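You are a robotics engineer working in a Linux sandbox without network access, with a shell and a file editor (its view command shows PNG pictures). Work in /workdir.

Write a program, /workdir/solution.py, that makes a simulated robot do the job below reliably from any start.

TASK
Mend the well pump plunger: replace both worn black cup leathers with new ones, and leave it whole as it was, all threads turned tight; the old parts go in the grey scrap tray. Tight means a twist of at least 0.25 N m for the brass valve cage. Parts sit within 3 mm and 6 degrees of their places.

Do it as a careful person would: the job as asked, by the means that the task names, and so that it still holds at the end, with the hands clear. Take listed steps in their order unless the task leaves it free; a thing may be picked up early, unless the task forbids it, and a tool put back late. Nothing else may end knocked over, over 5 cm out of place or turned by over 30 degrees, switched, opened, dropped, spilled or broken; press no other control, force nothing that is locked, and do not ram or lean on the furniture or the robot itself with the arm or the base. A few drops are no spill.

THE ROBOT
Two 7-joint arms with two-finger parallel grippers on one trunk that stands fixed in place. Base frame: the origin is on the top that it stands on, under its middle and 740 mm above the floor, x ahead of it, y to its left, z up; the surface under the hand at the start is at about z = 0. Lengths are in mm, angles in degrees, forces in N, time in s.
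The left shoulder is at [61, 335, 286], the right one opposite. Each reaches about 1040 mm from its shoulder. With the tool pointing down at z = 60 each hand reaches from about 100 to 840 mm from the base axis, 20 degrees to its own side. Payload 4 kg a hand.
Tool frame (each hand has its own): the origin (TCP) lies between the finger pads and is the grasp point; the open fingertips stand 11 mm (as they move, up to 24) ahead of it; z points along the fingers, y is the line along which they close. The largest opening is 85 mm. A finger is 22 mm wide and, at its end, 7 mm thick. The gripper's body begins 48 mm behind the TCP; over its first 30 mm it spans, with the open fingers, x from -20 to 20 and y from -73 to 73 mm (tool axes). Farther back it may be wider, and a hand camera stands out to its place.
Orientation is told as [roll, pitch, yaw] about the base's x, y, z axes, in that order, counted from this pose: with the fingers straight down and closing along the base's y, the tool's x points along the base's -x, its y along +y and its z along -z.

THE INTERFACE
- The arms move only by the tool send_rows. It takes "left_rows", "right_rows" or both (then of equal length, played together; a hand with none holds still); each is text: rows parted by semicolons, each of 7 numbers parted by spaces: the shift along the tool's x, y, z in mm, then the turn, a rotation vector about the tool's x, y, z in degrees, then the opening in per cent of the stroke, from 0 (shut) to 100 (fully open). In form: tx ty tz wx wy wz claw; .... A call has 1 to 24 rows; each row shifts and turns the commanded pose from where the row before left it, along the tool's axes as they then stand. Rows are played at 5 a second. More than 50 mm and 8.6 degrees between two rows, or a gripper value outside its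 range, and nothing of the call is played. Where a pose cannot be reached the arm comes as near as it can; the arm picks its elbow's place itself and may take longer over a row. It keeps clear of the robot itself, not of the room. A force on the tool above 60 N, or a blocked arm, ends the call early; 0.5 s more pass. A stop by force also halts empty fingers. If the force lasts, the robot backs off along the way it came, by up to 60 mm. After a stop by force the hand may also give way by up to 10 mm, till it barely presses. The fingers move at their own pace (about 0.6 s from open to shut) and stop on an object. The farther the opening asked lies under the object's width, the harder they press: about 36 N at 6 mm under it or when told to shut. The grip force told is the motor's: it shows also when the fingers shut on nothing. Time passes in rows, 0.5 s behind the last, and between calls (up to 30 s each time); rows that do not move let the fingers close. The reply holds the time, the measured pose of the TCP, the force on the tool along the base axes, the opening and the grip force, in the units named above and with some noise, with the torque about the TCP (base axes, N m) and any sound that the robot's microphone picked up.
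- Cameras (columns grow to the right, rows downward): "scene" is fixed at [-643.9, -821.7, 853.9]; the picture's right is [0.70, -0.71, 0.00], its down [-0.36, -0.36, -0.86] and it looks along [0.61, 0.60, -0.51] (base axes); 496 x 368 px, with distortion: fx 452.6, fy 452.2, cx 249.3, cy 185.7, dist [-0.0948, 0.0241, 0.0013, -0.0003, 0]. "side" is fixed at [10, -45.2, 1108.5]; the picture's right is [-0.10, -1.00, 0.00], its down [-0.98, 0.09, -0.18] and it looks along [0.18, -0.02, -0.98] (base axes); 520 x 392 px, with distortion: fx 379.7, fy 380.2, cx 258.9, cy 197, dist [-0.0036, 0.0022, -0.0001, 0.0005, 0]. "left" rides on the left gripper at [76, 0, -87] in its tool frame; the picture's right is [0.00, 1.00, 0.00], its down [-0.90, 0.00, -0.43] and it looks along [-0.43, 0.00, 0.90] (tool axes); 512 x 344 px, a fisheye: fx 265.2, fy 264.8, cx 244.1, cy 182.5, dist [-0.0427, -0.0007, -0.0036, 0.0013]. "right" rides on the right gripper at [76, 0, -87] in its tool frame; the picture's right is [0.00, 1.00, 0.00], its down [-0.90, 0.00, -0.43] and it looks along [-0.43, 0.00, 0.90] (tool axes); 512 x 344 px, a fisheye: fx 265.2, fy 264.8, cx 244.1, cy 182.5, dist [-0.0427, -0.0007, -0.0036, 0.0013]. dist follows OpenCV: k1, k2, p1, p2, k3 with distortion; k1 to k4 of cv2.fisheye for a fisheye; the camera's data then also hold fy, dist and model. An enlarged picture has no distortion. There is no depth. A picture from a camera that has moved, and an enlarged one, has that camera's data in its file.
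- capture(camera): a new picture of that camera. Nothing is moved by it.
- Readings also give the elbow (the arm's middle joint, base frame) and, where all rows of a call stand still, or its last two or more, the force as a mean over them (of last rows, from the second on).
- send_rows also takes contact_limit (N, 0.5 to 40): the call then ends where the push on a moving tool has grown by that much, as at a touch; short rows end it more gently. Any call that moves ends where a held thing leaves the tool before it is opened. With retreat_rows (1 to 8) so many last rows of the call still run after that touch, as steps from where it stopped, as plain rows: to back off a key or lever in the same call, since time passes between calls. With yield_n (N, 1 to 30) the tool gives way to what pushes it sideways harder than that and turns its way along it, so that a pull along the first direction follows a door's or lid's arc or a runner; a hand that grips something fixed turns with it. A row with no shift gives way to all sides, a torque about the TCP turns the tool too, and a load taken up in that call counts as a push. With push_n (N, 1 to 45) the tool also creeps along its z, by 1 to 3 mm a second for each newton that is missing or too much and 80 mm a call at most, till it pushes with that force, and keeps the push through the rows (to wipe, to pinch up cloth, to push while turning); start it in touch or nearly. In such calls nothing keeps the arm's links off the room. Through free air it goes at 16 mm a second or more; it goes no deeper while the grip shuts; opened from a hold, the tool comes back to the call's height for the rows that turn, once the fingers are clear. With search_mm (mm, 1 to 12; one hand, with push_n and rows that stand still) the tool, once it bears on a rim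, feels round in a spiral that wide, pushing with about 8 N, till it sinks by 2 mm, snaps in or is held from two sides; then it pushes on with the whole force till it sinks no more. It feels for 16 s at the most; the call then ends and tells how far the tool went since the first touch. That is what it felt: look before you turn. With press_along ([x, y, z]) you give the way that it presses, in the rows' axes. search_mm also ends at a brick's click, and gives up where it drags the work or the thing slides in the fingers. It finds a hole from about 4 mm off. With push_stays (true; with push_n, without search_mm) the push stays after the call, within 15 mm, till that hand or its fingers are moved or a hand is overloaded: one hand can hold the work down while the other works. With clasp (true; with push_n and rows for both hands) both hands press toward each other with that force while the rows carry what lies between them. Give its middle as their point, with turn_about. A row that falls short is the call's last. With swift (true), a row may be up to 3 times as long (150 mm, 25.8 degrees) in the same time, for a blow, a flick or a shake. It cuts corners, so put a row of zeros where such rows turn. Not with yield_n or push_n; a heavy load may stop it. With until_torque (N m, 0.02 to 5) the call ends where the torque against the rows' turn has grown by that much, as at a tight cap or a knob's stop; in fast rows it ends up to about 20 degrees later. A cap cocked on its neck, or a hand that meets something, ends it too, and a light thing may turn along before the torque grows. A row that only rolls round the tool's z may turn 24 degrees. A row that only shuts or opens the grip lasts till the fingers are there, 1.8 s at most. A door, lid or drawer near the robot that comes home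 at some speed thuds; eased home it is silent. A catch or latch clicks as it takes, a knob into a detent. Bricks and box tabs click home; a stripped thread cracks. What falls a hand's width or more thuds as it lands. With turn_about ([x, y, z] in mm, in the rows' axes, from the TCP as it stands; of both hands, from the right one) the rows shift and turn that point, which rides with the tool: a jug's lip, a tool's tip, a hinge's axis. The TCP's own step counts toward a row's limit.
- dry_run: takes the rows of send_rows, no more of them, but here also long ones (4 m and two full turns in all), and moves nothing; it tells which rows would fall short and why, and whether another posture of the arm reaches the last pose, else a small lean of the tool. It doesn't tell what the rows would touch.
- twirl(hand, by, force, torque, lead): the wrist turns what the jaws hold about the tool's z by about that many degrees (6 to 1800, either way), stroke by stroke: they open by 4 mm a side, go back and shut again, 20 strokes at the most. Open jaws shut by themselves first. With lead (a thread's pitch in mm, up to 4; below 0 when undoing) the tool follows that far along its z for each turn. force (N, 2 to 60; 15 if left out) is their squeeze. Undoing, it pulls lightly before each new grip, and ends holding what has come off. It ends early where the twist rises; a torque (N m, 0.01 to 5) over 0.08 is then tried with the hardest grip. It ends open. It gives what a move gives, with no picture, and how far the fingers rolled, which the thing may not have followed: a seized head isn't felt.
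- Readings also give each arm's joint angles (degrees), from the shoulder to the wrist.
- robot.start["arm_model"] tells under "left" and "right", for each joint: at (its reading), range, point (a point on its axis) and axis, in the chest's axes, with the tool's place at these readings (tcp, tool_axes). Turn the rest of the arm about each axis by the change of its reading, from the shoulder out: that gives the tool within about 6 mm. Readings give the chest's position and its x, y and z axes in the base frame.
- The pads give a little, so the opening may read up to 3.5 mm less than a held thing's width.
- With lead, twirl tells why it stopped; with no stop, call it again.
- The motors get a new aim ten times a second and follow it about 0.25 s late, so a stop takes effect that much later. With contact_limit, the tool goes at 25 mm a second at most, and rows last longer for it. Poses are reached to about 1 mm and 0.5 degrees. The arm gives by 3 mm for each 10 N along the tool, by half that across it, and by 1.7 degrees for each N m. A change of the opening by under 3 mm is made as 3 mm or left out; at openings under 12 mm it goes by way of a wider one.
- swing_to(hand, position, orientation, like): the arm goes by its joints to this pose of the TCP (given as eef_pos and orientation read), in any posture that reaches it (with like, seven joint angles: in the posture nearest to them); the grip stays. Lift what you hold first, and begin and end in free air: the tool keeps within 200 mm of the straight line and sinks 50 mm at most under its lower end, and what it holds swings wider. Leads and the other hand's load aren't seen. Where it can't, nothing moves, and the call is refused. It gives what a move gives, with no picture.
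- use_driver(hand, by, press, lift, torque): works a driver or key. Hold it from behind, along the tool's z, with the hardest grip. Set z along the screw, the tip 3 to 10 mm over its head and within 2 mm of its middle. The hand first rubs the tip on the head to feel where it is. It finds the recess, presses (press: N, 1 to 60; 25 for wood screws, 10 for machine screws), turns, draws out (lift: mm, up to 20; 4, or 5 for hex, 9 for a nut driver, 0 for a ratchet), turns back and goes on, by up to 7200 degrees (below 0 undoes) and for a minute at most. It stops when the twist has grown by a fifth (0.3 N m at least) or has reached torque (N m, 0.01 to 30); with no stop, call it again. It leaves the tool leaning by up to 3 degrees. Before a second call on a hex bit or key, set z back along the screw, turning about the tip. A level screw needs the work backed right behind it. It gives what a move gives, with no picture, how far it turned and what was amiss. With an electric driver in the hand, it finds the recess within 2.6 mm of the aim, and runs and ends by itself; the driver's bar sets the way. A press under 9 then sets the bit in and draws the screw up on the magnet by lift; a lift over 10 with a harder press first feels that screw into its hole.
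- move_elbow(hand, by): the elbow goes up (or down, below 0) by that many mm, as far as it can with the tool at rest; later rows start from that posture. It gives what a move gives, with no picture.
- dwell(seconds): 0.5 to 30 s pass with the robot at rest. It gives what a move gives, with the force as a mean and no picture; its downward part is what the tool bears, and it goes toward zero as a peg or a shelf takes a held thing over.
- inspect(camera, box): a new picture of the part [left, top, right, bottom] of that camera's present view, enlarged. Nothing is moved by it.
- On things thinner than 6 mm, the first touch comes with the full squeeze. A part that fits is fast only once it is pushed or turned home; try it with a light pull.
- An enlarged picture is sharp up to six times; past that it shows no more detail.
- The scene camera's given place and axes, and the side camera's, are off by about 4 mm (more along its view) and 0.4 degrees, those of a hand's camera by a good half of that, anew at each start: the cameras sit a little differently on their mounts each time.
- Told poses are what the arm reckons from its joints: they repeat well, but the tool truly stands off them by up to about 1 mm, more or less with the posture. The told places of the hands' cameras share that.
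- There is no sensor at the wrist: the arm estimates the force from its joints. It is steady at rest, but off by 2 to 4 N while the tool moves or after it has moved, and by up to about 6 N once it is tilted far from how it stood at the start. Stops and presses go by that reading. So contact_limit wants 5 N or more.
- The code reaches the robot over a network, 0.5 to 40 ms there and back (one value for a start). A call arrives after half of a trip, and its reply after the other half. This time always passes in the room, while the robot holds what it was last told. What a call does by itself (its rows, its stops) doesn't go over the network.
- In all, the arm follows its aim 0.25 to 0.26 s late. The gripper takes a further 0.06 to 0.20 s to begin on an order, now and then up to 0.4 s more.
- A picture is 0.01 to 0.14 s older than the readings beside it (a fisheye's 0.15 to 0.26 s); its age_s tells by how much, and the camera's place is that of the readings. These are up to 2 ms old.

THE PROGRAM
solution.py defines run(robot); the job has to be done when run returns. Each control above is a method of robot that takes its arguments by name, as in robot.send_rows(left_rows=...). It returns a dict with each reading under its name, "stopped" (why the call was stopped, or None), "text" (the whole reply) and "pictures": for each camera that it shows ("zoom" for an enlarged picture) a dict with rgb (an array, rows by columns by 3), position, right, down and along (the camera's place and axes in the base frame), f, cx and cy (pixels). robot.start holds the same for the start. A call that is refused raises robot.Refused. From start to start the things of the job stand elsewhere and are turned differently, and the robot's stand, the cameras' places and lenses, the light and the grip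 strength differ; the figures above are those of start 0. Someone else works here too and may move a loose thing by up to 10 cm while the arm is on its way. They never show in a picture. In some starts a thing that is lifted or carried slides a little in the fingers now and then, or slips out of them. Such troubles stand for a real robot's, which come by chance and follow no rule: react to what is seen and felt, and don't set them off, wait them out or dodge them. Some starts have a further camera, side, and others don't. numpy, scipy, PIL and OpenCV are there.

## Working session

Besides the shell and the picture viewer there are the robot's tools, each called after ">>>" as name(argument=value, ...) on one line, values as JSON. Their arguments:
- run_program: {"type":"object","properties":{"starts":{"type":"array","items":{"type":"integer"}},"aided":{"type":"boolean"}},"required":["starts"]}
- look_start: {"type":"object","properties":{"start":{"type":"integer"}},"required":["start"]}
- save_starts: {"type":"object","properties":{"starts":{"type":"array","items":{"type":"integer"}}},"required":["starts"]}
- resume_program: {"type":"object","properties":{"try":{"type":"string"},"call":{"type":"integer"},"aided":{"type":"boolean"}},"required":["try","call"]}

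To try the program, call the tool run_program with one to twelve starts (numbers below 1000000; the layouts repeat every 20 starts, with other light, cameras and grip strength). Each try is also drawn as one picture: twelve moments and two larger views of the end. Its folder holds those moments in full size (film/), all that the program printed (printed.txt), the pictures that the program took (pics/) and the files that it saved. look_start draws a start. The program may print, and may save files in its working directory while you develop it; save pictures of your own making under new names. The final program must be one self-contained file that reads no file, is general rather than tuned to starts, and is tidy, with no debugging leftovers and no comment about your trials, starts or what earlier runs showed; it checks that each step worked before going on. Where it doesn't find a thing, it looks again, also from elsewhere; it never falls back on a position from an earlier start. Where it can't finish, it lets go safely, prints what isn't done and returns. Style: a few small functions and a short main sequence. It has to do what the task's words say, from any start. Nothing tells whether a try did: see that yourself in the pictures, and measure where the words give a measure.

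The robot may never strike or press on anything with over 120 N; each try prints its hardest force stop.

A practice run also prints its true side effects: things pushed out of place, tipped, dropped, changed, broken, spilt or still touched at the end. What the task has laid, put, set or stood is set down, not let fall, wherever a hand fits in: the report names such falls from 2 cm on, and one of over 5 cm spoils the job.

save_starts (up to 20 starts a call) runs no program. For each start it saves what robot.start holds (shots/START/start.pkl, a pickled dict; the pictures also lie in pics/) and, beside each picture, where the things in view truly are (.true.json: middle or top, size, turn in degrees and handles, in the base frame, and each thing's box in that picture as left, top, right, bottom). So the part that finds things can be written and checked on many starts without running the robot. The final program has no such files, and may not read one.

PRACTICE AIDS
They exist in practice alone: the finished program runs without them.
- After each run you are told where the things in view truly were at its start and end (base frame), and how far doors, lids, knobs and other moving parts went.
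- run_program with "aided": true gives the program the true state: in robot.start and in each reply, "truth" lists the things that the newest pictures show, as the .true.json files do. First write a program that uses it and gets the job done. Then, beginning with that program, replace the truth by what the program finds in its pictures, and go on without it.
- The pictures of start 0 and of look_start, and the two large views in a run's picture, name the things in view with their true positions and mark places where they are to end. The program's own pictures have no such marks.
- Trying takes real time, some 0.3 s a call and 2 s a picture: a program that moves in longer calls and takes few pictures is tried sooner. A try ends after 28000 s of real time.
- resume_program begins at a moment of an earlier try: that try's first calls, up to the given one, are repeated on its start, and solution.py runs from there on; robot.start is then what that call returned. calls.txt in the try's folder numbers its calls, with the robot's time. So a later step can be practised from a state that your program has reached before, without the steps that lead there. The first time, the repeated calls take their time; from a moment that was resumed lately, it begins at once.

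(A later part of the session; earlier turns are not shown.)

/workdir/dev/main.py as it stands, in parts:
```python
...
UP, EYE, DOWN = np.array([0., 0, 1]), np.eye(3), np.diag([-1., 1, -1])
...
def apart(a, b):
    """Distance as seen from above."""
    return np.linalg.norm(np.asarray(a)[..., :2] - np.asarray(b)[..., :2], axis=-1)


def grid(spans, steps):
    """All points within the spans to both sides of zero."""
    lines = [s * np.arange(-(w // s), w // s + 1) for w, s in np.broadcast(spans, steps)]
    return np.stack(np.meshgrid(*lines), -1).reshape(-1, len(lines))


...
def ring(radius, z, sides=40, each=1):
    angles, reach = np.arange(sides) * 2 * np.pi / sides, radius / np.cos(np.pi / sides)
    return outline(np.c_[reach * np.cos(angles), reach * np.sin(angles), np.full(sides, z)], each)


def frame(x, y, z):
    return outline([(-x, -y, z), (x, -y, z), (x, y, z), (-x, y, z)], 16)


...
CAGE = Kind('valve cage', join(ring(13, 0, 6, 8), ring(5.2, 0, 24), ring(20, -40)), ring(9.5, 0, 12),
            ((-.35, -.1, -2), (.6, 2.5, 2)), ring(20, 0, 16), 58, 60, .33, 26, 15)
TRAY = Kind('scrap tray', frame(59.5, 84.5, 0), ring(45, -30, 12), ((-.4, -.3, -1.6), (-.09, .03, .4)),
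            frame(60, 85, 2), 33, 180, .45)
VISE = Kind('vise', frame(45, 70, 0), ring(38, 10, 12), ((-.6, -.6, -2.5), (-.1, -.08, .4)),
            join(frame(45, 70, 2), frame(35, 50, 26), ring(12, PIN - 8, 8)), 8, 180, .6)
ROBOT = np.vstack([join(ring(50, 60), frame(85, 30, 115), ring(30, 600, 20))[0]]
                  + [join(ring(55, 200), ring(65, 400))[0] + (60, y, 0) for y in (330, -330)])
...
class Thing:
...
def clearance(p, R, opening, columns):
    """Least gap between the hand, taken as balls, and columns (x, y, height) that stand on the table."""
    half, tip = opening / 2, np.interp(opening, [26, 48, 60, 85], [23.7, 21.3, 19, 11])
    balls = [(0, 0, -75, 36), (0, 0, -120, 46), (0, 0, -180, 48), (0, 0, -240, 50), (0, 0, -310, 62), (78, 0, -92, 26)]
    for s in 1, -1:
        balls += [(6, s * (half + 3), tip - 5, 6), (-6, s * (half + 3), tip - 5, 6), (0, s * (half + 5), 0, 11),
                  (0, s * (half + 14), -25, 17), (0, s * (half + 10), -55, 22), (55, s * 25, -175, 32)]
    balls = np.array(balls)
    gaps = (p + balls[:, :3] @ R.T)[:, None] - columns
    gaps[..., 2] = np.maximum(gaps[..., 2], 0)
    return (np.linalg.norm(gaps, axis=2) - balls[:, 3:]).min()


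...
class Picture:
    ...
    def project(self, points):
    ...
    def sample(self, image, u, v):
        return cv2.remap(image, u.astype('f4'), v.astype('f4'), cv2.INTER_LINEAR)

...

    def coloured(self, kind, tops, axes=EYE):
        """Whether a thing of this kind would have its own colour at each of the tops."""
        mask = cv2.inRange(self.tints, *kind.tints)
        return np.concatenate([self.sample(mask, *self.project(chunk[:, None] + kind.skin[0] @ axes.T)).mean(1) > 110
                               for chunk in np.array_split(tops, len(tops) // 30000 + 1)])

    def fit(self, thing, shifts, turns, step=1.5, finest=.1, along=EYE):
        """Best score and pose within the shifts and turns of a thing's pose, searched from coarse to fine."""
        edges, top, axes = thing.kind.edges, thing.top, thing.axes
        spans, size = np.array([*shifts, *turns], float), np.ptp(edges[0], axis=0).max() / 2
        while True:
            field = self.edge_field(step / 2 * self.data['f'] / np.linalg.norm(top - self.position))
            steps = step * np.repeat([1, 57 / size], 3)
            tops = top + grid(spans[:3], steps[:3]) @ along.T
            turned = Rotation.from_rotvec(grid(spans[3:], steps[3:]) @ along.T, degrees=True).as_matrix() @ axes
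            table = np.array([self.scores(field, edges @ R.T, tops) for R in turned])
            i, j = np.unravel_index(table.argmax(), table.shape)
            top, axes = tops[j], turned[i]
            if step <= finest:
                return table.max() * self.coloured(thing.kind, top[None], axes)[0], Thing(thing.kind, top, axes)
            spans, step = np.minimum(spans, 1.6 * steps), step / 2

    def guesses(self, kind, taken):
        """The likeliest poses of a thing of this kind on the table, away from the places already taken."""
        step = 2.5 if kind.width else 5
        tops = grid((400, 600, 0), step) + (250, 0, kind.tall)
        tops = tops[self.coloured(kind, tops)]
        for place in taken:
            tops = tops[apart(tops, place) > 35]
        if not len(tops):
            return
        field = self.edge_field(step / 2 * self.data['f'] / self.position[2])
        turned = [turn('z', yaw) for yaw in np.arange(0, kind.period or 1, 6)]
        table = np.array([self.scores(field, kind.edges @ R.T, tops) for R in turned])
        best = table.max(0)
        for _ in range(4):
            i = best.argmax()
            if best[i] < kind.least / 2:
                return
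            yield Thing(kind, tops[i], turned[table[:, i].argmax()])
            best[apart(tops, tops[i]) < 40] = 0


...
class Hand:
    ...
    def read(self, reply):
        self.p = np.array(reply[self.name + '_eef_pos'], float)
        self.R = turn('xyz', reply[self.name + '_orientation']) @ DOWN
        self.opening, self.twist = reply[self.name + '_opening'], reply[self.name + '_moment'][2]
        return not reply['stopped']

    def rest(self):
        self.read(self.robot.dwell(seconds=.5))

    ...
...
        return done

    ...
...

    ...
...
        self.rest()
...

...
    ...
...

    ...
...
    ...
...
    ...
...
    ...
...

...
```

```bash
        return 255 < spans.min() and spans.max() < 715 and -110 < self.wrist_angle(p, R) < 135

    def spin_to(self, p, R):
        """The change of yaw on the way to a pose, the way round that the wrist can take."""
        spin = wrap(yaw_of(R) - yaw_of(self.R))
        free = (wrap(self.azimuth(p, R) - self.azimuth(self.p, self.R))
                - self.side * (self.wrist_angle(p, R) - self.wrist_angle(self.p, self.R)))
        return spin + 360 * round((free - spin) / 360)

    def send(self, rows, **limit):
        """Play rows of shifts and turns; False if they were stopped."""
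        lines = [' '.join(f'{value:.3f}' for value in (*row, self.claw / .85)) for row in rows]
        return all(self.read(self.robot.send_rows(**{self.name + '_rows': ';'.join(lines[i:i + 24])}, **limit))
                   for i in range(0, len(lines), 24))

    def go(self, p, R=None, step=35, **limit):
        """Move the tool straight to a pose; True if it got there."""
        R = self.aimed = self.aimed if R is None else R
        yaw, spin = yaw_of(self.R), self.spin_to(p, R)
        first = turn('z', -yaw) @ self.R
        tilt = Rotation.from_matrix(turn('z', -yaw_of(R)) @ R @ first.T).as_rotvec(degrees=True)
        count = int(max(np.linalg.norm(p - self.p) / step, np.linalg.norm([spin, *tilt]) / 8)) + 1
        path = [turn('z', yaw + k * spin) @ Rotation.from_rotvec(k * tilt, degrees=True).as_matrix() @ first
                for k in np.linspace(0, 1, count + 1)]
        rows = [(*a.T @ (p - self.p) / count, *Rotation.from_matrix(a.T @ b).as_rotvec(degrees=True))
                for a, b in zip(path, path[1:])]
        return self.send(rows, **limit) and np.linalg.norm(p - self.p) < 4

    def rise(self, z, **limit):
        return self.p[2] > z - 3 or self.go(np.array([*self.p[:2], z]), **limit)

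    def lower(self, p, R, force=8):
        """Come down to a pose in short stages, each correcting the last, and stop at a touch."""
        heights = np.linspace(self.p[2], p[2], int(abs(self.p[2] - p[2]) / 16) + 2)[1:]
        return all(self.go(np.array([*p[:2], z]), R, step=4, contact_limit=force) for z in heights)

    def roll(self, angle, lead=0, step=24, **limit):
        count = int(abs(angle) / step) + 1
        done = self.send([(0, 0, lead * angle / 360 / count, 0, 0, angle / count)] * count, **limit)
        self.aimed = attitude(yaw_of(self.R))
        return done

    def grip(self, opening):
        self.claw = opening
        self.send([np.zeros(6)])

    def holds(self):
        return self.opening > self.claw + 3

    def swing(self, p, R):
        """Go by the joints to a pose high over the table, with the elbow up."""
        reach, span = p - WRIST * R[:, 2] - self.shoulder, self.span(p, R)
        elbow = np.degrees(np.arccos((span ** 2 - UPPER_ARM ** 2 - FOREARM ** 2) / (2 * UPPER_ARM * FOREARM)))
        lift = np.degrees(np.arccos(reach[2] / span)
                          - np.arccos((UPPER_ARM ** 2 + span ** 2 - FOREARM ** 2) / (2 * UPPER_ARM * span)))
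        like = [-self.side * self.azimuth(p, R), lift, 0, elbow, 0, min(115, 180 - lift - elbow), self.wrist_angle(p, R)]
        self.aimed = R
        self.read(self.robot.swing_to(hand=self.name, position=p.tolist(), like=[float(a) for a in like],
                                      orientation=Rotation.from_matrix(R @ DOWN).as_euler('xyz', degrees=True).tolist()))

    def lookout(self, y=90, lean=10):
        return np.array([270., y * self.side, 400]), attitude(90 * self.side, lean)

    def park(self):
        place = np.array([260., 420 * self.side, 500])
        self.swing(place, attitude(self.yaw_for(place, 60)))

    def view(self):
        self.rest()
        data = self.robot.capture(camera=self.name)['pictures'][self.name]
        return Picture(data, self.R @ self.mount_error, self.table_tint)

    def zoom(self, point, radius):
        """An enlarged picture of what lies round a point."""
        self.rest()
        local, size = self.R.T @ (point - self.p), np.array(self.mount.rgb.shape[1::-1])
        half = min(radius * self.mount.data['f'] / np.linalg.norm(local - self.mount.position), 150)
        middle = np.clip(self.mount.project(local), half, size - half)
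        data = self.robot.inspect(camera=self.name, box=[int(v) for v in (*middle - half, *middle + half)])
        return Picture(data['pictures']['zoom'], self.R @ self.mount_error, self.table_tint)


# ---------------------------------------------------------------- the job

class Bench:
    """What is known of the things on the table, and the steps that move them. One hand works at a time."""

    def __init__(self, robot):
        self.hands, self.hand = [Hand(robot, 'right'), Hand(robot, 'left')], None
        self.vise, self.tray, self.cage, self.spacer = Thing(VISE), Thing(TRAY), Thing(CAGE), Thing(SPACER)
        self.old, self.new = [Thing(OLD), Thing(OLD)], [Thing(NEW), Thing(NEW)]
        self.things = [self.vise, self.tray, self.cage, self.spacer, *self.old, *self.new]
        self.hold, self.misses = None, []

    def use(self, hand):
        if hand is not self.hand:
            self.leave()
            self.hand = hand
            hand.swing(*hand.lookout())

    def leave(self):
        if self.hand:
            self.hand.rise(TRAVEL)
            self.hand.go(*self.hand.lookout())
            self.hand.park()
        self.hand = None

    def travel(self, hand, p, R):
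        """Bring the empty hand to a pose over the top of all things."""
        self.use(hand)
        hand.rise(TRAVEL)
        hand.go(np.array([*p[:2], max(p[2], TRAVEL)]), R)
        return np.linalg.norm(hand.p - p) < 4 or hand.go(p, R)

    def on_stem(self, thing):
        return apart(thing.top, self.vise.top) < 15 and thing.top[2] > LOWER_CUP - 10

    def look(self, thing, reach=12):
        """Measure a thing anew where it is believed to be; False if it isn't there."""
        kind, hand = thing.kind, self.hand
        shifts = (reach, reach, 0)
        if kind.width and self.on_stem(thing):
            thing.top, shifts = np.array([*hand.stem, thing.top[2]]), (1, 1, 6)
        picture = hand.zoom(thing.top - kind.tall / 2 * UP, np.linalg.norm(kind.edges[0], axis=1).max() + reach + 5)
        score, seen = picture.fit(thing, shifts, (0, 0, {60: 30, 180: 8}.get(kind.period, 0)))
        thing.lost = score < kind.least
        if not thing.lost:
            thing.top, thing.axes = seen.top, seen.axes
        return not thing.lost

    def lookouts(self, thing):
        """Poses to search from: where the hand is, over the thing's last place, then all over the table."""
        hand = self.hand
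        if thing.top is not None:
            above = self.best_pose(hand, np.array([*thing.top[:2], 300]), Hold(0, np.zeros(3)), 85)
            if above:
                yield hand, *above
        for y, lean in (90, 10), (280, 10), (-30, 35):
            for other in [hand] if hand.holds() else sorted(self.hands, key=lambda h: h is not hand):
                yield other, *other.lookout(y, lean)

    def find(self, thing):
        taken = [t.top for t in self.things if not t.lost and t.kind.width]
        last = thing.top
        for hand, p, R in self.lookouts(thing):
            self.travel(hand, p, R)
            for guess in hand.view().guesses(thing.kind, taken):
                if self.look(guess):
                    thing.top, thing.axes, thing.lost = guess.top, guess.axes, False
                    return
        raise Unfinished(f'the {thing.kind.name} was not found')

    def calibrate(self):
        """See the cage from three sides, which gives the stem's axis and the error of the camera's given place."""
        hand, rows, seen = self.hand, [], []
        above = np.array([*self.vise.top[:2], TRAVEL])
        for wrist_angle in -50, 130, 40:
            self.travel(hand, above, attitude(hand.yaw_for(above, wrist_angle)))
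            guess = Thing(CAGE, np.array([*above[:2], CAGE_TIGHT]))
            picture = hand.zoom(guess.top - 8 * UP, 36)
            score, cage = picture.fit(guess, (12, 12, 6), (0, 0, 30), finest=.05)
            if score < CAGE.least:
                raise Unfinished('the valve cage was not seen on the plunger')
            rows.append(np.c_[EYE[:, :2], -hand.R])
            seen.append((cage.top, cage.top - picture.position))
        height = np.mean([top[2] for top, _ in seen])
        tops = [top + ray * (height - top[2]) / ray[2] - CAGE_TIGHT * UP for top, ray in seen]
        solved = np.linalg.lstsq(np.vstack(rows), np.concatenate(tops), rcond=None)[0]
        hand.stem, hand.mount_error = solved[:2], solved[2:]
        self.vise.top[:2] = hand.stem

    def survey(self):
        for hand in self.hands:
            hand.rise(380)
            hand.park()
        for hand, sought in zip(self.hands, ([self.vise, self.tray], self.new)):
            self.use(hand)
            picture, table = hand.view(), grid((140, 250, 0), 10) + (230, hand.p[1], 0)
            hand.table_tint = np.median(picture.sample(picture.tints, *picture.project(table[None]))[0], 0)
            for thing in sought:
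                self.find(thing)
            self.calibrate()
            for part, z in zip([self.cage, self.spacer, *self.old], (CAGE_TIGHT, SPACER_TOP, UPPER_CUP, LOWER_CUP)):
                part.top, part.lost = np.array([*hand.stem, z]), False

    def obstacles(self, near=None):
        """Columns for the robot, the known things and the far side of the table, where the leaflet stands."""
        far = max(self.vise.top[0] + 150, 0 if near is None else near[0] + 45)
        slope = np.array([(far + z / 2.75, y, z + 20) for z in range(0, 260, 25) for y in range(-600, 601, 20)])
        columns = np.vstack([ROBOT, slope, *[t.top + t.kind.body[0] @ t.axes.T for t in self.things if not t.lost]])
        return columns if near is None else columns[abs(apart(columns, near) - 165) < 137]

    def poses(self, hand, top, hold, opening, axes=EYE, yaws=range(0, 360, 15)):
        """Cost and yaw of each way for a hand to stand at a part's top."""
        columns = self.obstacles(top)
        for yaw in yaws:
            p, R = tool_pose(top, axes, yaw, hold)
            if hand.reaches(p, R):
                gap = clearance(p, R, opening, columns)
                if gap > -8:
                    yield 3 * max(5 - gap, 0) - min(gap, 25) + .04 * abs(hand.wrist_angle(p, R) - 40), yaw

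    def best_pose(self, hand, top, hold, opening):
        options = list(self.poses(hand, top, hold, opening))
        return tool_pose(top, EYE, min(options)[1], hold) if options else None

    def table_places(self, hand, part):
        """Free spots near the vise, best first."""
        spots = grid((210, 255, 0), 15) + (*self.vise.top[:2], part.kind.tall)
        columns = self.obstacles()
        room = np.array([(apart(columns, spot) - .35 * np.minimum(columns[:, 2], 140)).min() for spot in spots])
        cost = .05 * apart(spots, self.vise.top) - np.minimum(room, 60) + 99 * (spots[:, 0] > self.vise.top[0] + 100)
        for other in self.hands:
            cost += (99 if other is hand else 10) * (abs(other.span(spots, DOWN) - 475) > 185)
        if not self.tray.lost:
            cost += 99 * (abs((spots - self.tray.top) @ self.tray.axes)[:, :2] < (60, 85)).all(1)
        places = []
        for _ in range(3):
            places.append(spots[cost.argmin()])
            cost += 99 * (apart(spots, places[-1]) < 60)
        return places

    def tray_places(self, hand, part):
        """Spots on the tray's floor that the other worn leather leaves free."""
        floor = np.array([*self.tray.top[:2], 4 + part.kind.tall])
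        spots = [floor + self.tray.axes @ (x, y, 0) for x in (0, 15, -15) for y in (36, -36, 50, -50, 0)]
        others = [t.top for t in self.old if t is not part and not t.lost]
        return [spot for spot in spots if all(apart(spot, other) > 62 for other in others)]

    def stem_places(self, height):
        """The seat on the stem, then points round it to try where a part catches on the stem's end."""
        shifts = [(0, 0), (0, 0)] + [turn('z', 137 * k)[:2, 0] * (.8 + .15 * k) for k in range(8)]
        return lambda hand, part: [np.array([*hand.stem + shift, height]) for shift in shifts]

    def grasp(self, part, places):
        """The hand, yaw and hold with most room at the part, among those that can also set it down."""
        options, opening = [], part.kind.width + 14
        for hand in self.hands:
            goals = places(hand, part)[:2]
            for lean in 0, 15, -15, 30, -30:
                hold = planned_hold(part.kind, lean)
                fits = any(self.best_pose(hand, goal, hold, opening - 6) for goal in goals)
                extra = .4 * abs(lean) + 4 * (hand is not self.hand) + 40 * (not fits)
                for cost, yaw in self.poses(hand, part.top, hold, opening, part.axes, range(0, 360, part.kind.period or 15)):
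                    failed = sum(h is hand and abs(wrap(y - yaw)) < 40 for h, y in self.misses)
                    options.append((cost + extra + 20 * failed, hand, yaw, hold))
        if not options:
            raise Unfinished(f'the {part.kind.name} lies out of reach')
        return min(options, key=lambda option: option[0])[1:]

    def take(self, part, places):
        """Look at a part, grip it and lift it; False if it has to be tried again."""
        hand, yaw, self.hold = self.grasp(part, places)
        p, R = tool_pose(part.top, part.axes, yaw, self.hold)
        believed, hand.claw = part.top, part.kind.width + 14
        there = self.travel(hand, p + HOVER * UP, R)
        if there and not (self.look(part) and apart(believed, part.top) < 10):
            return False
        p, R = tool_pose(part.top, part.axes, yaw, self.hold)
        if there and part is self.cage and self.on_stem(part):
            self.unscrew()
        elif there and hand.go(p + 28 * UP, R) and hand.lower(p, R):
            hand.grip(part.kind.width - 9)
        guard = dict(step=5, contact_limit=20) if self.on_stem(part) else dict(step=20)
        if hand.holds() and hand.rise(hand.p[2] + CARRY - part.top[2] + part.kind.tall, **guard):
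            part.lost = True
            return True
        if hand.claw < part.kind.width and not hand.holds():
            part.lost = True
        self.misses.append((hand, yaw))
        hand.grip(part.kind.width + 14)
        return False

    def held_pose(self, part):
        hand = self.hand
        part.top, part.axes = hand.p + hand.R @ self.hold.offset, hand.R @ attitude(0, self.hold.lean).T

    def look_in_hand(self, part):
        """Measure how far a held part has slid and tilted between the fingers."""
        hand = self.hand
        picture = hand.zoom(hand.p + hand.R @ self.hold.offset, 45)
        self.held_pose(part)
        score, seen = picture.fit(part, (9, 1.6, 9), (0, 30, 0), along=hand.R)
        if score > part.kind.least * .8:
            axis = hand.R.T @ seen.axes[:, 2]
            self.hold = Hold(np.degrees(np.arctan2(axis[0], -axis[2])), hand.R.T @ (seen.top - hand.p))

    def carry(self, part, top):
        """Bring a held part upright over a place; gives the tool's pose for setting it down there."""
        hand = self.hand
        pose = self.best_pose(hand, top, self.hold, part.kind.width + 8)
        if pose:
            p, R = pose
            high = p[2] + CARRY + part.kind.tall - top[2]
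            if hand.rise(high) and hand.holds() and hand.go(np.array([*p[:2], high]), R, step=25):
                return pose

    def set_down(self, part, top, yaw):
        """Lower a held part by feel; True if it came to rest at the place."""
        hand = self.hand
        self.look_in_hand(part)
        p, R = tool_pose(top, EYE, yaw, self.hold)
        free = PIN + 4 + part.kind.tall - top[2] if apart(top, self.vise.top) < 15 else 45
        if hand.holds() and hand.go(p + free * UP, R, step=25):
            hand.lower(p - 2 * UP, R, force=6)
        return hand.holds() and abs(hand.p[2] - p[2]) < 3.5 and apart(hand.p, p) < 5

    def put(self, part, places):
        """Set a held part down at one of the places, or else on the table; True if it is seen at its place."""
        hand, tried = self.hand, 0
        while hand.holds():
            wanted = places(hand, part)
            tops = (wanted + self.table_places(hand, part))[tried:]
            if not tops:
                raise Unfinished(f'no place took the {part.kind.name}')
            pose = self.carry(part, tops[0])
            if pose and places == self.tray_places and tried < len(wanted) and self.tray_moved():
                continue
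            if pose and self.set_down(part, tops[0], yaw_of(pose[1])):
                self.held_pose(part)
                part.top, part.axes = np.array([*part.top[:2], tops[0][2]]), turn('z', yaw_of(hand.R))
                hand.grip(part.kind.width + (8 if places == self.tray_places else 14))
                hand.rise(hand.p[2] + HOVER)
                return self.look(part) and tried < len(wanted) and abs(part.top[2] - tops[0][2]) < 3.5
            tried += 1
        self.held_pose(part)
        return False

    def tray_moved(self):
        believed = self.tray.top
        if not self.look(self.tray):
            self.find(self.tray)
        return apart(believed, self.tray.top) > 8 or self.hand.p[2] > TRAVEL

    def move(self, part, places):
        """Bring a part to one of the places, starting again whenever a step fails."""
        self.misses = []
        for _ in range(10):
            if part.lost:
                self.find(part)
            if self.take(part, places) and self.put(part, places):
                return
        raise Unfinished(f'the {part.kind.name} did not get to its place')

    def grip_cage(self, angle):
        """Grip two flats of the cage on the stem, with the wrist wound back for a turn by the angle."""
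        hand = self.hand
        p = np.array([*hand.stem, self.cage.top[2] + 6])
        yaw = hand.yaw_for(p, 35) + angle / 2
        R = attitude(yaw + wrap(yaw_of(self.cage.axes) - yaw, 60))
        hand.roll(-hand.spin_to(p, R))
        if hand.p[2] > p[2] + 30:
            hand.go(p + 28 * UP, R)
        if not hand.lower(p, R, force=10):
            raise Unfinished('the fingers did not get round the valve cage')
        hand.rest()
        slack = hand.twist
        hand.grip(CAGE.width - 9)
        return slack

    def release_cage(self):
        self.hand.grip(CAGE.width + 18)
        if not self.look(self.cage):
            raise Unfinished('the valve cage was lost from sight')

    def unscrew(self):
        """Undo the cage by half turns till a light pull lifts it, and keep hold of it."""
        hand = self.hand
        hand.claw = CAGE.width + 18
        for _ in range(18):
            self.grip_cage(-180)
            hand.roll(-180, PITCH)
            z = hand.p[2]
            if self.cage.top[2] > CAGE_LOOSE - 4:
                hand.go(hand.p + 4 * UP)
                if hand.p[2] > z + 2:
                    self.held_pose(self.cage)
                    return
            self.release_cage()
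        raise Unfinished('the valve cage did not come off')

    def tighten(self):
        """Screw the cage down by half turns, then by small steps till the twist is felt."""
        hand = self.hand
        hand.claw = CAGE.width + 18
        for _ in range(20):
            slack = self.grip_cage(180)
            hand.go(hand.p - 1.5 * UP)
            near = self.cage.top[2] < CAGE_TIGHT + 2.5
            tight = False
            if not hand.roll(180, PITCH, step=4 if near else 8, until_torque=.3):
                for _ in range(8):
                    hand.roll(1.5)
                    hand.rest()
                    tight = hand.twist - slack > TWIST
                    if tight:
                        break
            self.release_cage()
            if tight:
                return abs(self.cage.top[2] - CAGE_TIGHT) < 2.5
        return False


def run(robot):
    bench = Bench(robot)
    try:
        bench.survey()
        bench.move(bench.cage, bench.table_places)
        bench.move(bench.old[0], bench.tray_places)
        bench.move(bench.spacer, bench.table_places)
        bench.move(bench.old[1], bench.tray_places)
        bench.move(bench.new[0], bench.stem_places(LOWER_CUP))
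        bench.move(bench.spacer, bench.stem_places(SPACER_TOP))
        bench.move(bench.new[1], bench.stem_places(UPPER_CUP))
        bench.move(bench.cage, bench.stem_places(CAGE_LOOSE))
        print('tight:', bench.tighten())
    except Unfinished as trouble:
        print('Not done:', trouble)
    bench.leave()
EOF
cat > dev/log.py <<'EOF'


# ================= development logging (not part of the final program)
import time as _time, traceback as _tb, sys as _sys
def _r(v,n=1): return np.round(np.asarray(v,float),n).tolist()
def _where():
    f=_sys._getframe(2); names=[]
    while f and len(names)<7:
        n=f.f_code.co_name
        if n not in ('<genexpr>','send','rest','call','run','_main','<lambda>','wrapped'): names.append(n)
        if n=='run': break
        f=f.f_back
    return '<'.join(names[:3])
class _Proxy:
    def __init__(s,robot): s._r=robot; s.start=robot.start; s.Refused=robot.Refused; s.n=0; s.hand='left'; s.known={}; s.t=0; s.truth(robot.start)
    def truth(s,r):
        by={}
        for t in r.get('truth',[]) or []:
            if 'centre' in t: by.setdefault(t['name'],[]).append((t['centre'],t['yaw'],t['tilt']))
        for k,v in by.items():
            fresh=[x for x in v if x not in s.known.get(k,[])]
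            if fresh: print('        TRUTH',k,fresh); s.known[k]=v+[x for x in s.known.get(k,[]) if x not in v][:max(0,(2 if 'leather' in k else 1)-len(v))]
    def __getattr__(s,name):
        def call(**kw):
            where=_where()
            try: r=getattr(s._r,name)(**kw)
            except s._r.Refused as ex:
                print('REFUSED',name,kw,ex); raise
            s.n+=1
            for h in ('left','right'):
                if h+'_rows' in kw or kw.get('hand')==h or kw.get('camera')==h: s.hand=h
            h=s.hand
            if name in ('capture','inspect'): print(f'{s.n:4d} {h[0]} {name} {where}')
            elif name=='dwell' and 'tighten' not in where: pass
            else:
                g=lambda k:r[h+'_'+k]
                extra=[l[:130] for l in r['text'].split('\n') if not l.startswith(('left_','right_','t:','chest','left joints','right joints','stops so far'))]
                print(f"{s.n:4d} {h[0]} {where:28s} t={r['t']} p={g('eef_pos')} o={g('orientation')} F={g('wrist_force')} M={g('moment')} w={g('opening')} q={[round(v) for v in g('joint angles')]} {extra or ''}")
            s.truth(r); return r
        return call
_fit=Picture.fit
def _fit2(self,thing,shifts,turns,*a,**k):
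    t=_time.process_time(); score,seen=_fit(self,thing,shifts,turns,*a,**k)
    tint=np.median(self.sample(self.tints,*self.project((seen.top+thing.kind.skin[0]@seen.axes.T)[None]))[0],0)
    print(f"       fit {thing.kind.name} from {_r(thing.top)} -> {_r(seen.top)} yaw={yaw_of(seen.axes):.1f} axis={_r(seen.axes[:,2],2)} score={score:.2f} tint={_r(tint,2)} cpu={_time.process_time()-t:.1f}")
    return score,seen
Picture.fit=_fit2
def _trace(name,show):
    inner=getattr(Bench,name)
    def wrapped(self,*a,**k):
        if name in ('move','find'): print('==',name,a[0].kind.name)
        out=inner(self,*a,**k); print('  ->',name,show(self,out)); return out
    setattr(Bench,name,wrapped)
_trace('move',lambda s,o:'done'); _trace('find',lambda s,o:'found'); _trace('take',lambda s,o:o); _trace('put',lambda s,o:o); _trace('set_down',lambda s,o:o)
_trace('grasp',lambda s,o:(o[0].name,o[1],o[2].lean)); _trace('look_in_hand',lambda s,o:(round(s.hold.lean,1),_r(s.hold.offset,2)))
_trace('calibrate',lambda s,o:(_r(s.hand.stem,2),_r(s.hand.mount_error,2),_r(s.hand.table_tint,2)))
_main=run
def run(robot):
    _main(_Proxy(robot))
EOF
cat > dev/t8.py <<'EOF'
import sys,time; sys.path.insert(0,'/workdir/dev')
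from main import *
from t_off import load,truth
for s in (0,7,9,16):
    tr=truth(s)
    for f in ('009_right','027_left'):
        d=load(f'runs/009_start{s}/pics/{f}.png'); pic=Picture(d)
        table=grid((140,250,0),10)+(230,-90 if 'right' in f else 90,0)
        tint=np.median(pic.sample(pic.tints,*pic.project(table[None]))[0],0)
        pic=Picture(d,0,tint)
        for kind in (VISE,TRAY,NEW,OLD,SPACER,CAGE):
            t=time.time(); G=list(pic.guesses(kind,[np.array(tr['brass valve cage'][0]['centre'])] if kind.width else [])); t=time.time()-t
            print(s,f,kind.name,round(t,1),[(np.round(g.top[:2]).tolist(),round(float(pic.fit(g,(4,4,0),(0,0,6*(kind.period>0)),finest=.5)[0]),2)) for g in G])
    print([t['centre'] for t in tr['new tan cup leather']],tr['brass valve cage'][0]['centre'])
EOF
python3 dev/t8.py
```

```text
0 009_right vise 0.4 [([515, -95], 0.69), ([215, -45], 1.02), ([205, -325], 0.48), ([205, -280], 0.41)]
0 009_right scrap tray 0.4 [([225, -295], 0.81), ([500, -105], 0.47), ([200, -65], 0.38), ([250, -260], 0.34)]
0 009_right new leather 0.2 [([105.0, 65.0], 0.64), ([398.0, 138.0], 0.66), ([508.0, -95.0], 0.5)]
0 009_right worn leather 0.8 [([392.0, 130.0], 0.0), ([495.0, 45.0], 0.3), ([152.0, -568.0], 0.29), ([192.0, -568.0], 0.28)]
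0 009_right spacer 0.1 [([110.0, 62.0], 0.42), ([392.0, 130.0], 0.37), ([500.0, -102.0], 0.35)]
0 009_right valve cage 16.2 [([110.0, 62.0], 0.32), ([388.0, 132.0], 0.28), ([268.0, -348.0], 0.28), ([555.0, 72.0], 0.25)]
0 027_left vise 0.2 [([210, -45], 1.01), ([515, -100], 0.69), ([510, -145], 0.0), ([-50, 10], 0.39)]
0 027_left scrap tray 0.2 [([500, -110], 0.41), ([195, -60], 0.38), ([-40, 25], 0.37), ([-40, -30], 0.35)]
0 027_left new leather 0.1 [([100.0, 68.0], 0.73), ([395.0, 138.0], 0.68), ([505.0, -102.0], 0.5), ([618.0, 365.0], 0.29)]
0 027_left worn leather 0.6 [([642.0, 140.0], 0.32), ([495.0, 40.0], 0.32), ([502.0, -98.0], 0.0), ([395.0, 130.0], 0.0)]
0 027_left spacer 0.2 [([108.0, 65.0], 0.52), ([390.0, 132.0], 0.45), ([502.0, -100.0], 0.0)]
0 027_left valve cage 16.3 [([115.0, 62.0], 0.35), ([555.0, 60.0], 0.3), ([395.0, 130.0], 0.27), ([485.0, -92.0], 0.25)]
[[100.0, 64.0, 9.0], [396.0, 136.0, 9.0]] [210.0, -50.0, 109.0]
7 009_right vise 0.4 [([205, 55], 0.99), ([525, -175], 0.54), ([195, -225], 0.47), ([225, -180], 0.47)]
7 009_right scrap tray 1.0 [([215, -195], 0.83), ([550, -20], 0.44), ([500, -185], 0.37), ([615, -190], 0.36)]
7 009_right new leather 0.1 [([298.0, 145.0], 0.69), ([518.0, -180.0], 0.51), ([188.0, 80.0], 0.33), ([68.0, 218.0], 0.32)]
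7 009_right worn leather 0.5 [([518.0, -175.0], 0.0), ([502.0, -35.0], 0.38), ([-60.0, -418.0], 0.28), ([-72.0, 18.0], 0.26)]
7 009_right spacer 0.1 [([295.0, 138.0], 0.48), ([75.0, 208.0], 0.36), ([422.0, -600.0], 0.31)]
7 009_right valve cage 16.7 [([565.0, -15.0], 0.33), ([185.0, 78.0], 0.33), ([295.0, 130.0], 0.29), ([495.0, -168.0], 0.26)]
7 027_left vise 0.2 [([210, 50], 0.9), ([530, -185], 0.38), ([230, -160], 0.44), ([-20, -35], 0.29)]
7 027_left scrap tray 1.0 [([560, 40], 0.37), ([545, -30], 0.34), ([570, 120], 0.35), ([-40, -45], 0.35)]
7 027_left new leather 0.2 [([302.0, 140.0], 0.7), ([70.0, 215.0], 0.6), ([522.0, -190.0], 0.45)]
7 027_left worn leather 0.5 [([520.0, -185.0], 0.0), ([505.0, -42.0], 0.32), ([-68.0, -2.0], 0.29), ([598.0, 432.0], 0.26)]
7 027_left spacer 0.1 [([80.0, 208.0], 0.48), ([302.0, 135.0], 0.43)]
7 027_left valve cage 16.3 [([300.0, 132.0], 0.31), ([565.0, -28.0], 0.3), ([640.0, -45.0], 0.27), ([558.0, -142.0], 0.25)]
[[299.0, 141.0, 9.0], [67.0, 218.0, 9.0]] [210.0, 50.0, 109.0]
9 009_right vise 0.2 [([210, 50], 1.0), ([555, 40], 0.53), ([225, -160], 0.52), ([225, -235], 0.46)]
9 009_right scrap tray 0.5 [([220, -200], 0.81), ([550, 55], 0.44), ([195, 30], 0.39), ([-40, -20], 0.38)]
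9 009_right new leather 0.1 [([100.0, 115.0], 0.74), ([548.0, 48.0], 0.53)]
9 009_right worn leather 0.6 [([-45.0, -420.0], 0.3), ([-72.0, 2.0], 0.3), ([48.0, 5.0], 0.29), ([542.0, 38.0], 0.0)]
9 009_right spacer 0.1 [([110.0, 108.0], 0.49), ([542.0, 42.0], 0.38), ([540.0, 205.0], 0.0)]
9 009_right valve cage 16.5 [([185.0, 75.0], 0.36), ([105.0, 105.0], 0.32), ([522.0, 38.0], 0.28), ([-25.0, -535.0], 0.26)]
9 027_left vise 0.2 [([210, 50], 0.95), ([560, 40], 0.48), ([230, -160], 0.48), ([580, 75], 0.0)]
9 027_left scrap tray 0.2 [([560, 25], 0.39), ([200, 30], 0.0), ([565, 155], 0.0), ([225, -190], 0.42)]
9 027_left new leather 0.1 [([105.0, 112.0], 0.74), ([182.0, 322.0], 0.6), ([552.0, 40.0], 0.57)]
9 027_left worn leather 0.5 [([548.0, 38.0], 0.0), ([512.0, 175.0], 0.35), ([-70.0, -5.0], 0.32), ([588.0, 448.0], 0.29)]
9 027_left spacer 0.1 [([112.0, 110.0], 0.58), ([188.0, 308.0], 0.49)]
9 027_left valve cage 16.1 [([118.0, 108.0], 0.36), ([190.0, 308.0], 0.27), ([545.0, 35.0], 0.26), ([570.0, 212.0], 0.26)]
[[101.0, 115.0, 9.0], [181.0, 324.0, 9.0]] [210.0, 50.0, 109.0]
16 009_right vise 0.3 [([305, -100], 1.05), ([540, -150], 0.51), ([300, -350], 0.51), ([335, -385], 0.47)]
16 009_right scrap tray 0.5 [([315, -350], 0.92), ([515, -160], 0.48), ([315, -310], 0.39), ([315, -390], 0.34)]
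16 009_right new leather 0.1 [([270.0, 35.0], 0.73), ([308.0, 128.0], 0.67), ([535.0, -152.0], 0.5)]
16 009_right worn leather 0.5 [([532.0, -148.0], 0.0), ([500.0, -12.0], 0.36), ([-35.0, -540.0], 0.33), ([-75.0, 15.0], 0.26)]
16 009_right spacer 0.1 [([270.0, 32.0], 0.49), ([305.0, 120.0], 0.45), ([550.0, 15.0], 0.26)]
16 009_right valve cage 16.0 [([268.0, 32.0], 0.39), ([558.0, 15.0], 0.35), ([305.0, 122.0], 0.3), ([355.0, -398.0], 0.3)]
16 027_left vise 0.3 [([315, -105], 0.93), ([555, -165], 0.38), ([315, -65], 0.43), ([560, -210], 0.31)]
16 027_left scrap tray 0.9 [([525, -170], 0.39), ([550, 65], 0.39), ([295, -80], 0.37), ([325, -115], 0.4)]
16 027_left new leather 0.3 [([278.0, 30.0], 0.81), ([315.0, 120.0], 0.72), ([548.0, -168.0], 0.44), ([305.0, 570.0], 0.32)]
16 027_left worn leather 0.5 [([542.0, -160.0], 0.0), ([510.0, -20.0], 0.31), ([560.0, 525.0], 0.29), ([570.0, -120.0], 0.28)]
16 027_left spacer 0.2 [([278.0, 30.0], 0.52), ([312.0, 118.0], 0.43), ([172.0, 555.0], 0.32), ([372.0, 555.0], 0.3)]
16 027_left valve cage 15.5 [([278.0, 25.0], 0.41), ([312.0, 115.0], 0.35), ([322.0, -138.0], 0.34), ([568.0, 2.0], 0.31)]
[[276.0, 34.0, 9.0], [312.0, 127.0, 9.0]] [310.0, -100.0, 109.0]
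```

```bash
cd /workdir && python3 - <<'E'
s=open('dev/main.py').read()
def rep(a,b,n=1):
    global s
    assert s.count(a)==n,(a,s.count(a)); s=s.replace(a,b)
rep("((-.35, -.1, -2), (.6, 2.5, 2))","((-.35, .17, -2), (.6, 2.5, 2))")
rep("return table.max() * self.coloured(thing.kind, top[None], axes)[0], Thing(thing.kind, top, axes)","return table.max(), Thing(thing.kind, top, axes)")
rep('''    def coloured(self, kind, tops, axes=EYE):
        """Whether a thing of this kind would have its own colour at each of the tops."""
        mask = cv2.inRange(self.tints, *kind.tints)
        return np.concatenate([self.sample(mask, *self.project(chunk[:, None] + kind.skin[0] @ axes.T)).mean(1) > 110
                               for chunk in np.array_split(tops, len(tops) // 30000 + 1)])
''','''    def coloured(self, tints, skin, tops):
        """Whether the skin, moved to each of the tops, shows mainly these tints."""
        mask = cv2.inRange(self.tints, *tints)
        return np.concatenate([self.sample(mask, *self.project(chunk[:, None] + skin[0])).mean(1) > 110
                               for chunk in np.array_split(tops, len(tops) // 30000 + 1)])
''')
rep('''    def guesses(self, kind, taken):
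        """The likeliest poses of a thing of this kind on the table, away from the places already taken."""
        step = 2.5 if kind.width else 5
        tops = grid((400, 600, 0), step) + (250, 0, kind.tall)
        tops = tops[self.coloured(kind, tops)]
        for place in taken:
            tops = tops[apart(tops, place) > 35]
''','''    def guesses(self, kind, taken, far):
        """The likeliest poses of a thing on the table, away from the places already taken.

        Beyond far, wood must show round it, as the leaflet there has pictures of the parts.
        """
        step = 2.5 if kind.width else 5
        tops = grid((400, 600, 0), step) + (250, 0, kind.tall)
        tops = tops[self.coloured(kind.tints, kind.skin, tops)]
        if len(tops):
            around = ring(np.ptp(kind.edges[0, :, 1]) / 2 + 18, -kind.tall, 16)
            tops = tops[(tops[:, 0] < far) | self.coloured(WOOD, around, tops)]
        for place in taken:
            tops = tops[apart(tops, place) > 35]
''')
rep("ROBOT = np.vstack(","WOOD = (-.07, -.12, -1.2), (.2, .25, .8)\nROBOT = np.vstack(")
rep('''        half = min(radius * self.mount.data['f'] / np.linalg.norm(local - self.mount.position), 150)
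        middle''','''        half = radius * self.mount.data['f'] / np.linalg.norm(local - self.mount.position)
        if half > 150:
            return self.view()
        middle''')
rep('''        score, seen = picture.fit(thing, shifts, (0, 0, {60: 30, 180: 8}.get(kind.period, 0)))''','''        score, seen = picture.fit(thing, shifts, (0, 0, 30 if kind.period else 0), max(1.5, reach / 20))''')
rep('''        last = thing.top
        for hand, p, R in self.lookouts(thing):
            self.travel(hand, p, R)
            for guess in hand.view().guesses(thing.kind, taken):''','''        for hand, p, R in self.lookouts(thing):
            if not hand.holds():
                hand.claw = 85
            self.travel(hand, p, R)
            for guess in hand.view().guesses(thing.kind, taken, self.far_side()):''')
rep('''    def obstacles(self, near=None):''','''    def far_side(self):
        return 0 if self.vise.lost else self.vise.top[0] + 150

    def obstacles(self, near=None):''')
rep("far = max(self.vise.top[0] + 150, 0 if","far = max(self.far_side(), 0 if")
rep("- balls[:, 3:]).min()","- balls[:, 3:]).min(initial=99)")
rep("if not self.look(self.tray):","if not self.look(self.tray, reach=110):")
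rep("frame(60, 85, 2), 33, 180, .45)","frame(60, 85, 2), 33, 180, .5)")
rep('''"""Poses to search from: where the hand is, over the thing's last place, then all over the table."""''','''"""Poses to search from: over the thing's last place, then all over the table."""''')
open('dev/main.py','w').write(s)
E
sed -i 's/if kind.width else \[\]))/if kind.width else [],0 if kind is VISE else tr["brass valve cage"][0]["centre"][0]+150))/' dev/t8.py && python3 dev/t8.py | cut -c1-170
```

```text
0 009_right vise 0.3 [([515, -95], 0.69), ([215, -45], 1.02), ([205, -325], 0.48), ([205, -280], 0.41)]
0 009_right scrap tray 0.4 [([225, -295], 0.81), ([500, -105], 0.47), ([200, -65], 0.38), ([250, -260], 0.34)]
0 009_right new leather 0.2 [([105.0, 65.0], 0.64), ([398.0, 138.0], 0.66)]
0 009_right worn leather 0.7 [([392.0, 130.0], 0.66), ([495.0, 45.0], 0.3), ([152.0, -568.0], 0.29), ([192.0, -568.0], 0.28)]
0 009_right spacer 0.1 [([110.0, 62.0], 0.42), ([392.0, 130.0], 0.37)]
0 009_right valve cage 0.6 [([110.0, 62.0], 0.32), ([388.0, 132.0], 0.28), ([555.0, 72.0], 0.25), ([645.0, -162.0], 0.25)]
0 027_left vise 0.2 [([210, -45], 1.01), ([515, -110], 0.6), ([510, -150], 0.39), ([515, -70], 0.36)]
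0 027_left scrap tray 0.2 [([500, -110], 0.41), ([195, -60], 0.38), ([-40, 25], 0.37), ([-40, -30], 0.35)]
0 027_left new leather 0.1 [([100.0, 68.0], 0.73), ([395.0, 138.0], 0.68)]
0 027_left worn leather 0.6 [([642.0, 140.0], 0.32), ([395.0, 130.0], 0.66), ([50.0, 10.0], 0.26), ([495.0, 38.0], 0.32)]
0 027_left spacer 0.1 [([108.0, 65.0], 0.52), ([390.0, 132.0], 0.45)]
0 027_left valve cage 1.0 [([115.0, 62.0], 0.35), ([395.0, 130.0], 0.27), ([645.0, -185.0], 0.24), ([145.0, 565.0], 0.21)]
[[100.0, 64.0, 9.0], [396.0, 136.0, 9.0]] [210.0, -50.0, 109.0]
7 009_right vise 0.3 [([205, 55], 0.99), ([505, -175], 0.45), ([195, -225], 0.47), ([225, -180], 0.47)]
7 009_right scrap tray 0.5 [([215, -195], 0.83), ([500, -185], 0.37), ([560, 130], 0.34), ([225, 30], 0.37)]
7 009_right new leather 0.1 [([298.0, 145.0], 0.69), ([188.0, 80.0], 0.33), ([68.0, 218.0], 0.32)]
7 009_right worn leather 0.3 [([-60.0, -418.0], 0.28), ([-72.0, 18.0], 0.26), ([175.0, -265.0], 0.26), ([555.0, -538.0], 0.26)]
7 009_right spacer 0.1 [([295.0, 138.0], 0.48), ([75.0, 208.0], 0.36), ([422.0, -600.0], 0.31)]
7 009_right valve cage 0.5 [([185.0, 78.0], 0.33), ([295.0, 130.0], 0.29), ([90.0, 185.0], 0.21), ([415.0, -560.0], 0.17)]
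7 027_left vise 0.2 [([210, 50], 0.9), ([230, -160], 0.44), ([-20, -35], 0.29), ([210, 10], 0.35)]
7 027_left scrap tray 0.5 [([570, 120], 0.35), ([-40, -45], 0.35), ([200, 30], 0.32), ([225, -190], 0.36)]
7 027_left new leather 0.2 [([302.0, 140.0], 0.7), ([70.0, 215.0], 0.6)]
7 027_left worn leather 0.4 [([-68.0, -2.0], 0.29), ([-45.0, 415.0], 0.25), ([232.0, 95.0], 0.22), ([5.0, 10.0], 0.21)]
7 027_left spacer 0.1 [([80.0, 208.0], 0.48), ([302.0, 135.0], 0.43)]
7 027_left valve cage 0.2 [([300.0, 132.0], 0.31), ([88.0, 210.0], 0.25)]
[[299.0, 141.0, 9.0], [67.0, 218.0, 9.0]] [210.0, 50.0, 109.0]
9 009_right vise 0.2 [([210, 50], 1.0), ([555, 40], 0.53), ([225, -160], 0.52), ([225, -235], 0.46)]
9 009_right scrap tray 0.4 [([220, -200], 0.81), ([550, 55], 0.44), ([195, 30], 0.39), ([-40, -20], 0.38)]
9 009_right new leather 0.1 [([100.0, 115.0], 0.74)]
9 009_right worn leather 0.5 [([-45.0, -420.0], 0.3), ([-72.0, 2.0], 0.3), ([48.0, 5.0], 0.29), ([562.0, -538.0], 0.25)]
9 009_right spacer 0.1 [([110.0, 108.0], 0.49)]
9 009_right valve cage 0.6 [([185.0, 75.0], 0.36), ([105.0, 105.0], 0.32), ([-118.0, 225.0], 0.17)]
9 027_left vise 0.2 [([210, 50], 0.95), ([230, -160], 0.48), ([565, 10], 0.4), ([-45, 0], 0.32)]
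9 027_left scrap tray 0.3 [([560, 25], 0.39), ([200, 30], 0.36), ([565, 155], 0.34), ([225, -190], 0.42)]
9 027_left new leather 0.1 [([105.0, 112.0], 0.74), ([182.0, 322.0], 0.6)]
9 027_left worn leather 0.6 [([-70.0, -5.0], 0.32), ([568.0, 548.0], 0.28), ([510.0, 172.0], 0.35), ([45.0, 5.0], 0.25)]
9 027_left spacer 0.2 [([112.0, 110.0], 0.58), ([188.0, 308.0], 0.49)]
9 027_left valve cage 0.3 [([118.0, 108.0], 0.36), ([190.0, 308.0], 0.27)]
[[101.0, 115.0, 9.0], [181.0, 324.0, 9.0]] [210.0, 50.0, 109.0]
16 009_right vise 0.3 [([305, -100], 1.05), ([300, -350], 0.51), ([335, -385], 0.47), ([325, -305], 0.41)]
16 009_right scrap tray 0.4 [([315, -350], 0.92), ([515, -160], 0.48), ([315, -310], 0.39), ([315, -390], 0.34)]
16 009_right new leather 0.1 [([270.0, 35.0], 0.73), ([308.0, 128.0], 0.67)]
16 009_right worn leather 0.4 [([-35.0, -540.0], 0.33), ([498.0, -12.0], 0.36), ([-75.0, 15.0], 0.26), ([45.0, 10.0], 0.26)]
16 009_right spacer 0.2 [([270.0, 32.0], 0.49), ([305.0, 120.0], 0.45)]
16 009_right valve cage 0.4 [([268.0, 32.0], 0.39), ([305.0, 122.0], 0.3)]
16 027_left vise 0.1 [([315, -105], 0.93), ([315, -65], 0.43), ([-45, -5], 0.34)]
16 027_left scrap tray 0.3 [([295, -80], 0.37), ([325, -115], 0.4), ([530, 145], 0.36), ([525, -105], 0.35)]
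16 027_left new leather 0.2 [([278.0, 30.0], 0.81), ([315.0, 120.0], 0.72), ([305.0, 570.0], 0.32), ([322.0, -135.0], 0.45)]
16 027_left worn leather 0.6 [([560.0, 525.0], 0.29), ([-68.0, -10.0], 0.27), ([-52.0, 398.0], 0.25), ([508.0, -25.0], 0.31)]
16 027_left spacer 0.2 [([278.0, 30.0], 0.52), ([312.0, 118.0], 0.43), ([172.0, 555.0], 0.32), ([372.0, 555.0], 0.3)]
16 027_left valve cage 1.5 [([278.0, 25.0], 0.41), ([312.0, 115.0], 0.35), ([322.0, -138.0], 0.34), ([362.0, 518.0], 0.19)]
[[276.0, 34.0, 9.0], [312.0, 127.0, 9.0]] [310.0, -100.0, 109.0]
```

```bash
cd /workdir && python3 - <<'E'
s=open('dev/main.py').read()
def rep(a,b,n=1):
    global s
    assert s.count(a)==n,(a,s.count(a)); s=s.replace(a,b)
rep('''        if not len(tops):
            return
''','''        if not len(tops):
            return []
''')
rep('''        best = table.max(0)
        for _ in range(4):
            i = best.argmax()
            if best[i] < kind.least / 2:
                return
            yield Thing(kind, tops[i], turned[table[:, i].argmax()])
            best[apart(tops, tops[i]) < 40] = 0
''','''        best, fits = table.max(0), []
        while best.max() > kind.least / 2 and len(fits) < 4:
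            i = best.argmax()
            guess = Thing(kind, tops[i], turned[table[:, i].argmax()])
            fits.append(self.fit(guess, (step, step, 0), (0, 0, 6 if kind.period else 0), step / 2, .7))
            best[apart(tops, tops[i]) < 40] = 0
        return [guess for score, guess in sorted(fits, key=lambda fit: -fit[0]) if score > kind.least * .7]
''')
rep("8, 180, .6)","8, 180, .7)")
open('dev/main.py','w').write(s)
E
cat > dev/strip.py <<'EOF'

_tighten=Bench.tighten
def _tighten2(self):
    ok=_tighten(self); print('TIGHTEN',ok)
    hand=self.hand
    slack=self.grip_cage(180); print('slack',slack)
    for i in range(22):
        hand.roll(2); hand.rest(); print('STRIP',i,round(hand.twist-slack,2),hand.opening)
    self.release_cage()
    return ok
Bench.tighten=_tighten2
EOF
cat dev/main.py dev/log.py dev/strip.py > solution.py && python3 -c "import solution"
```

```text
(no output)
```

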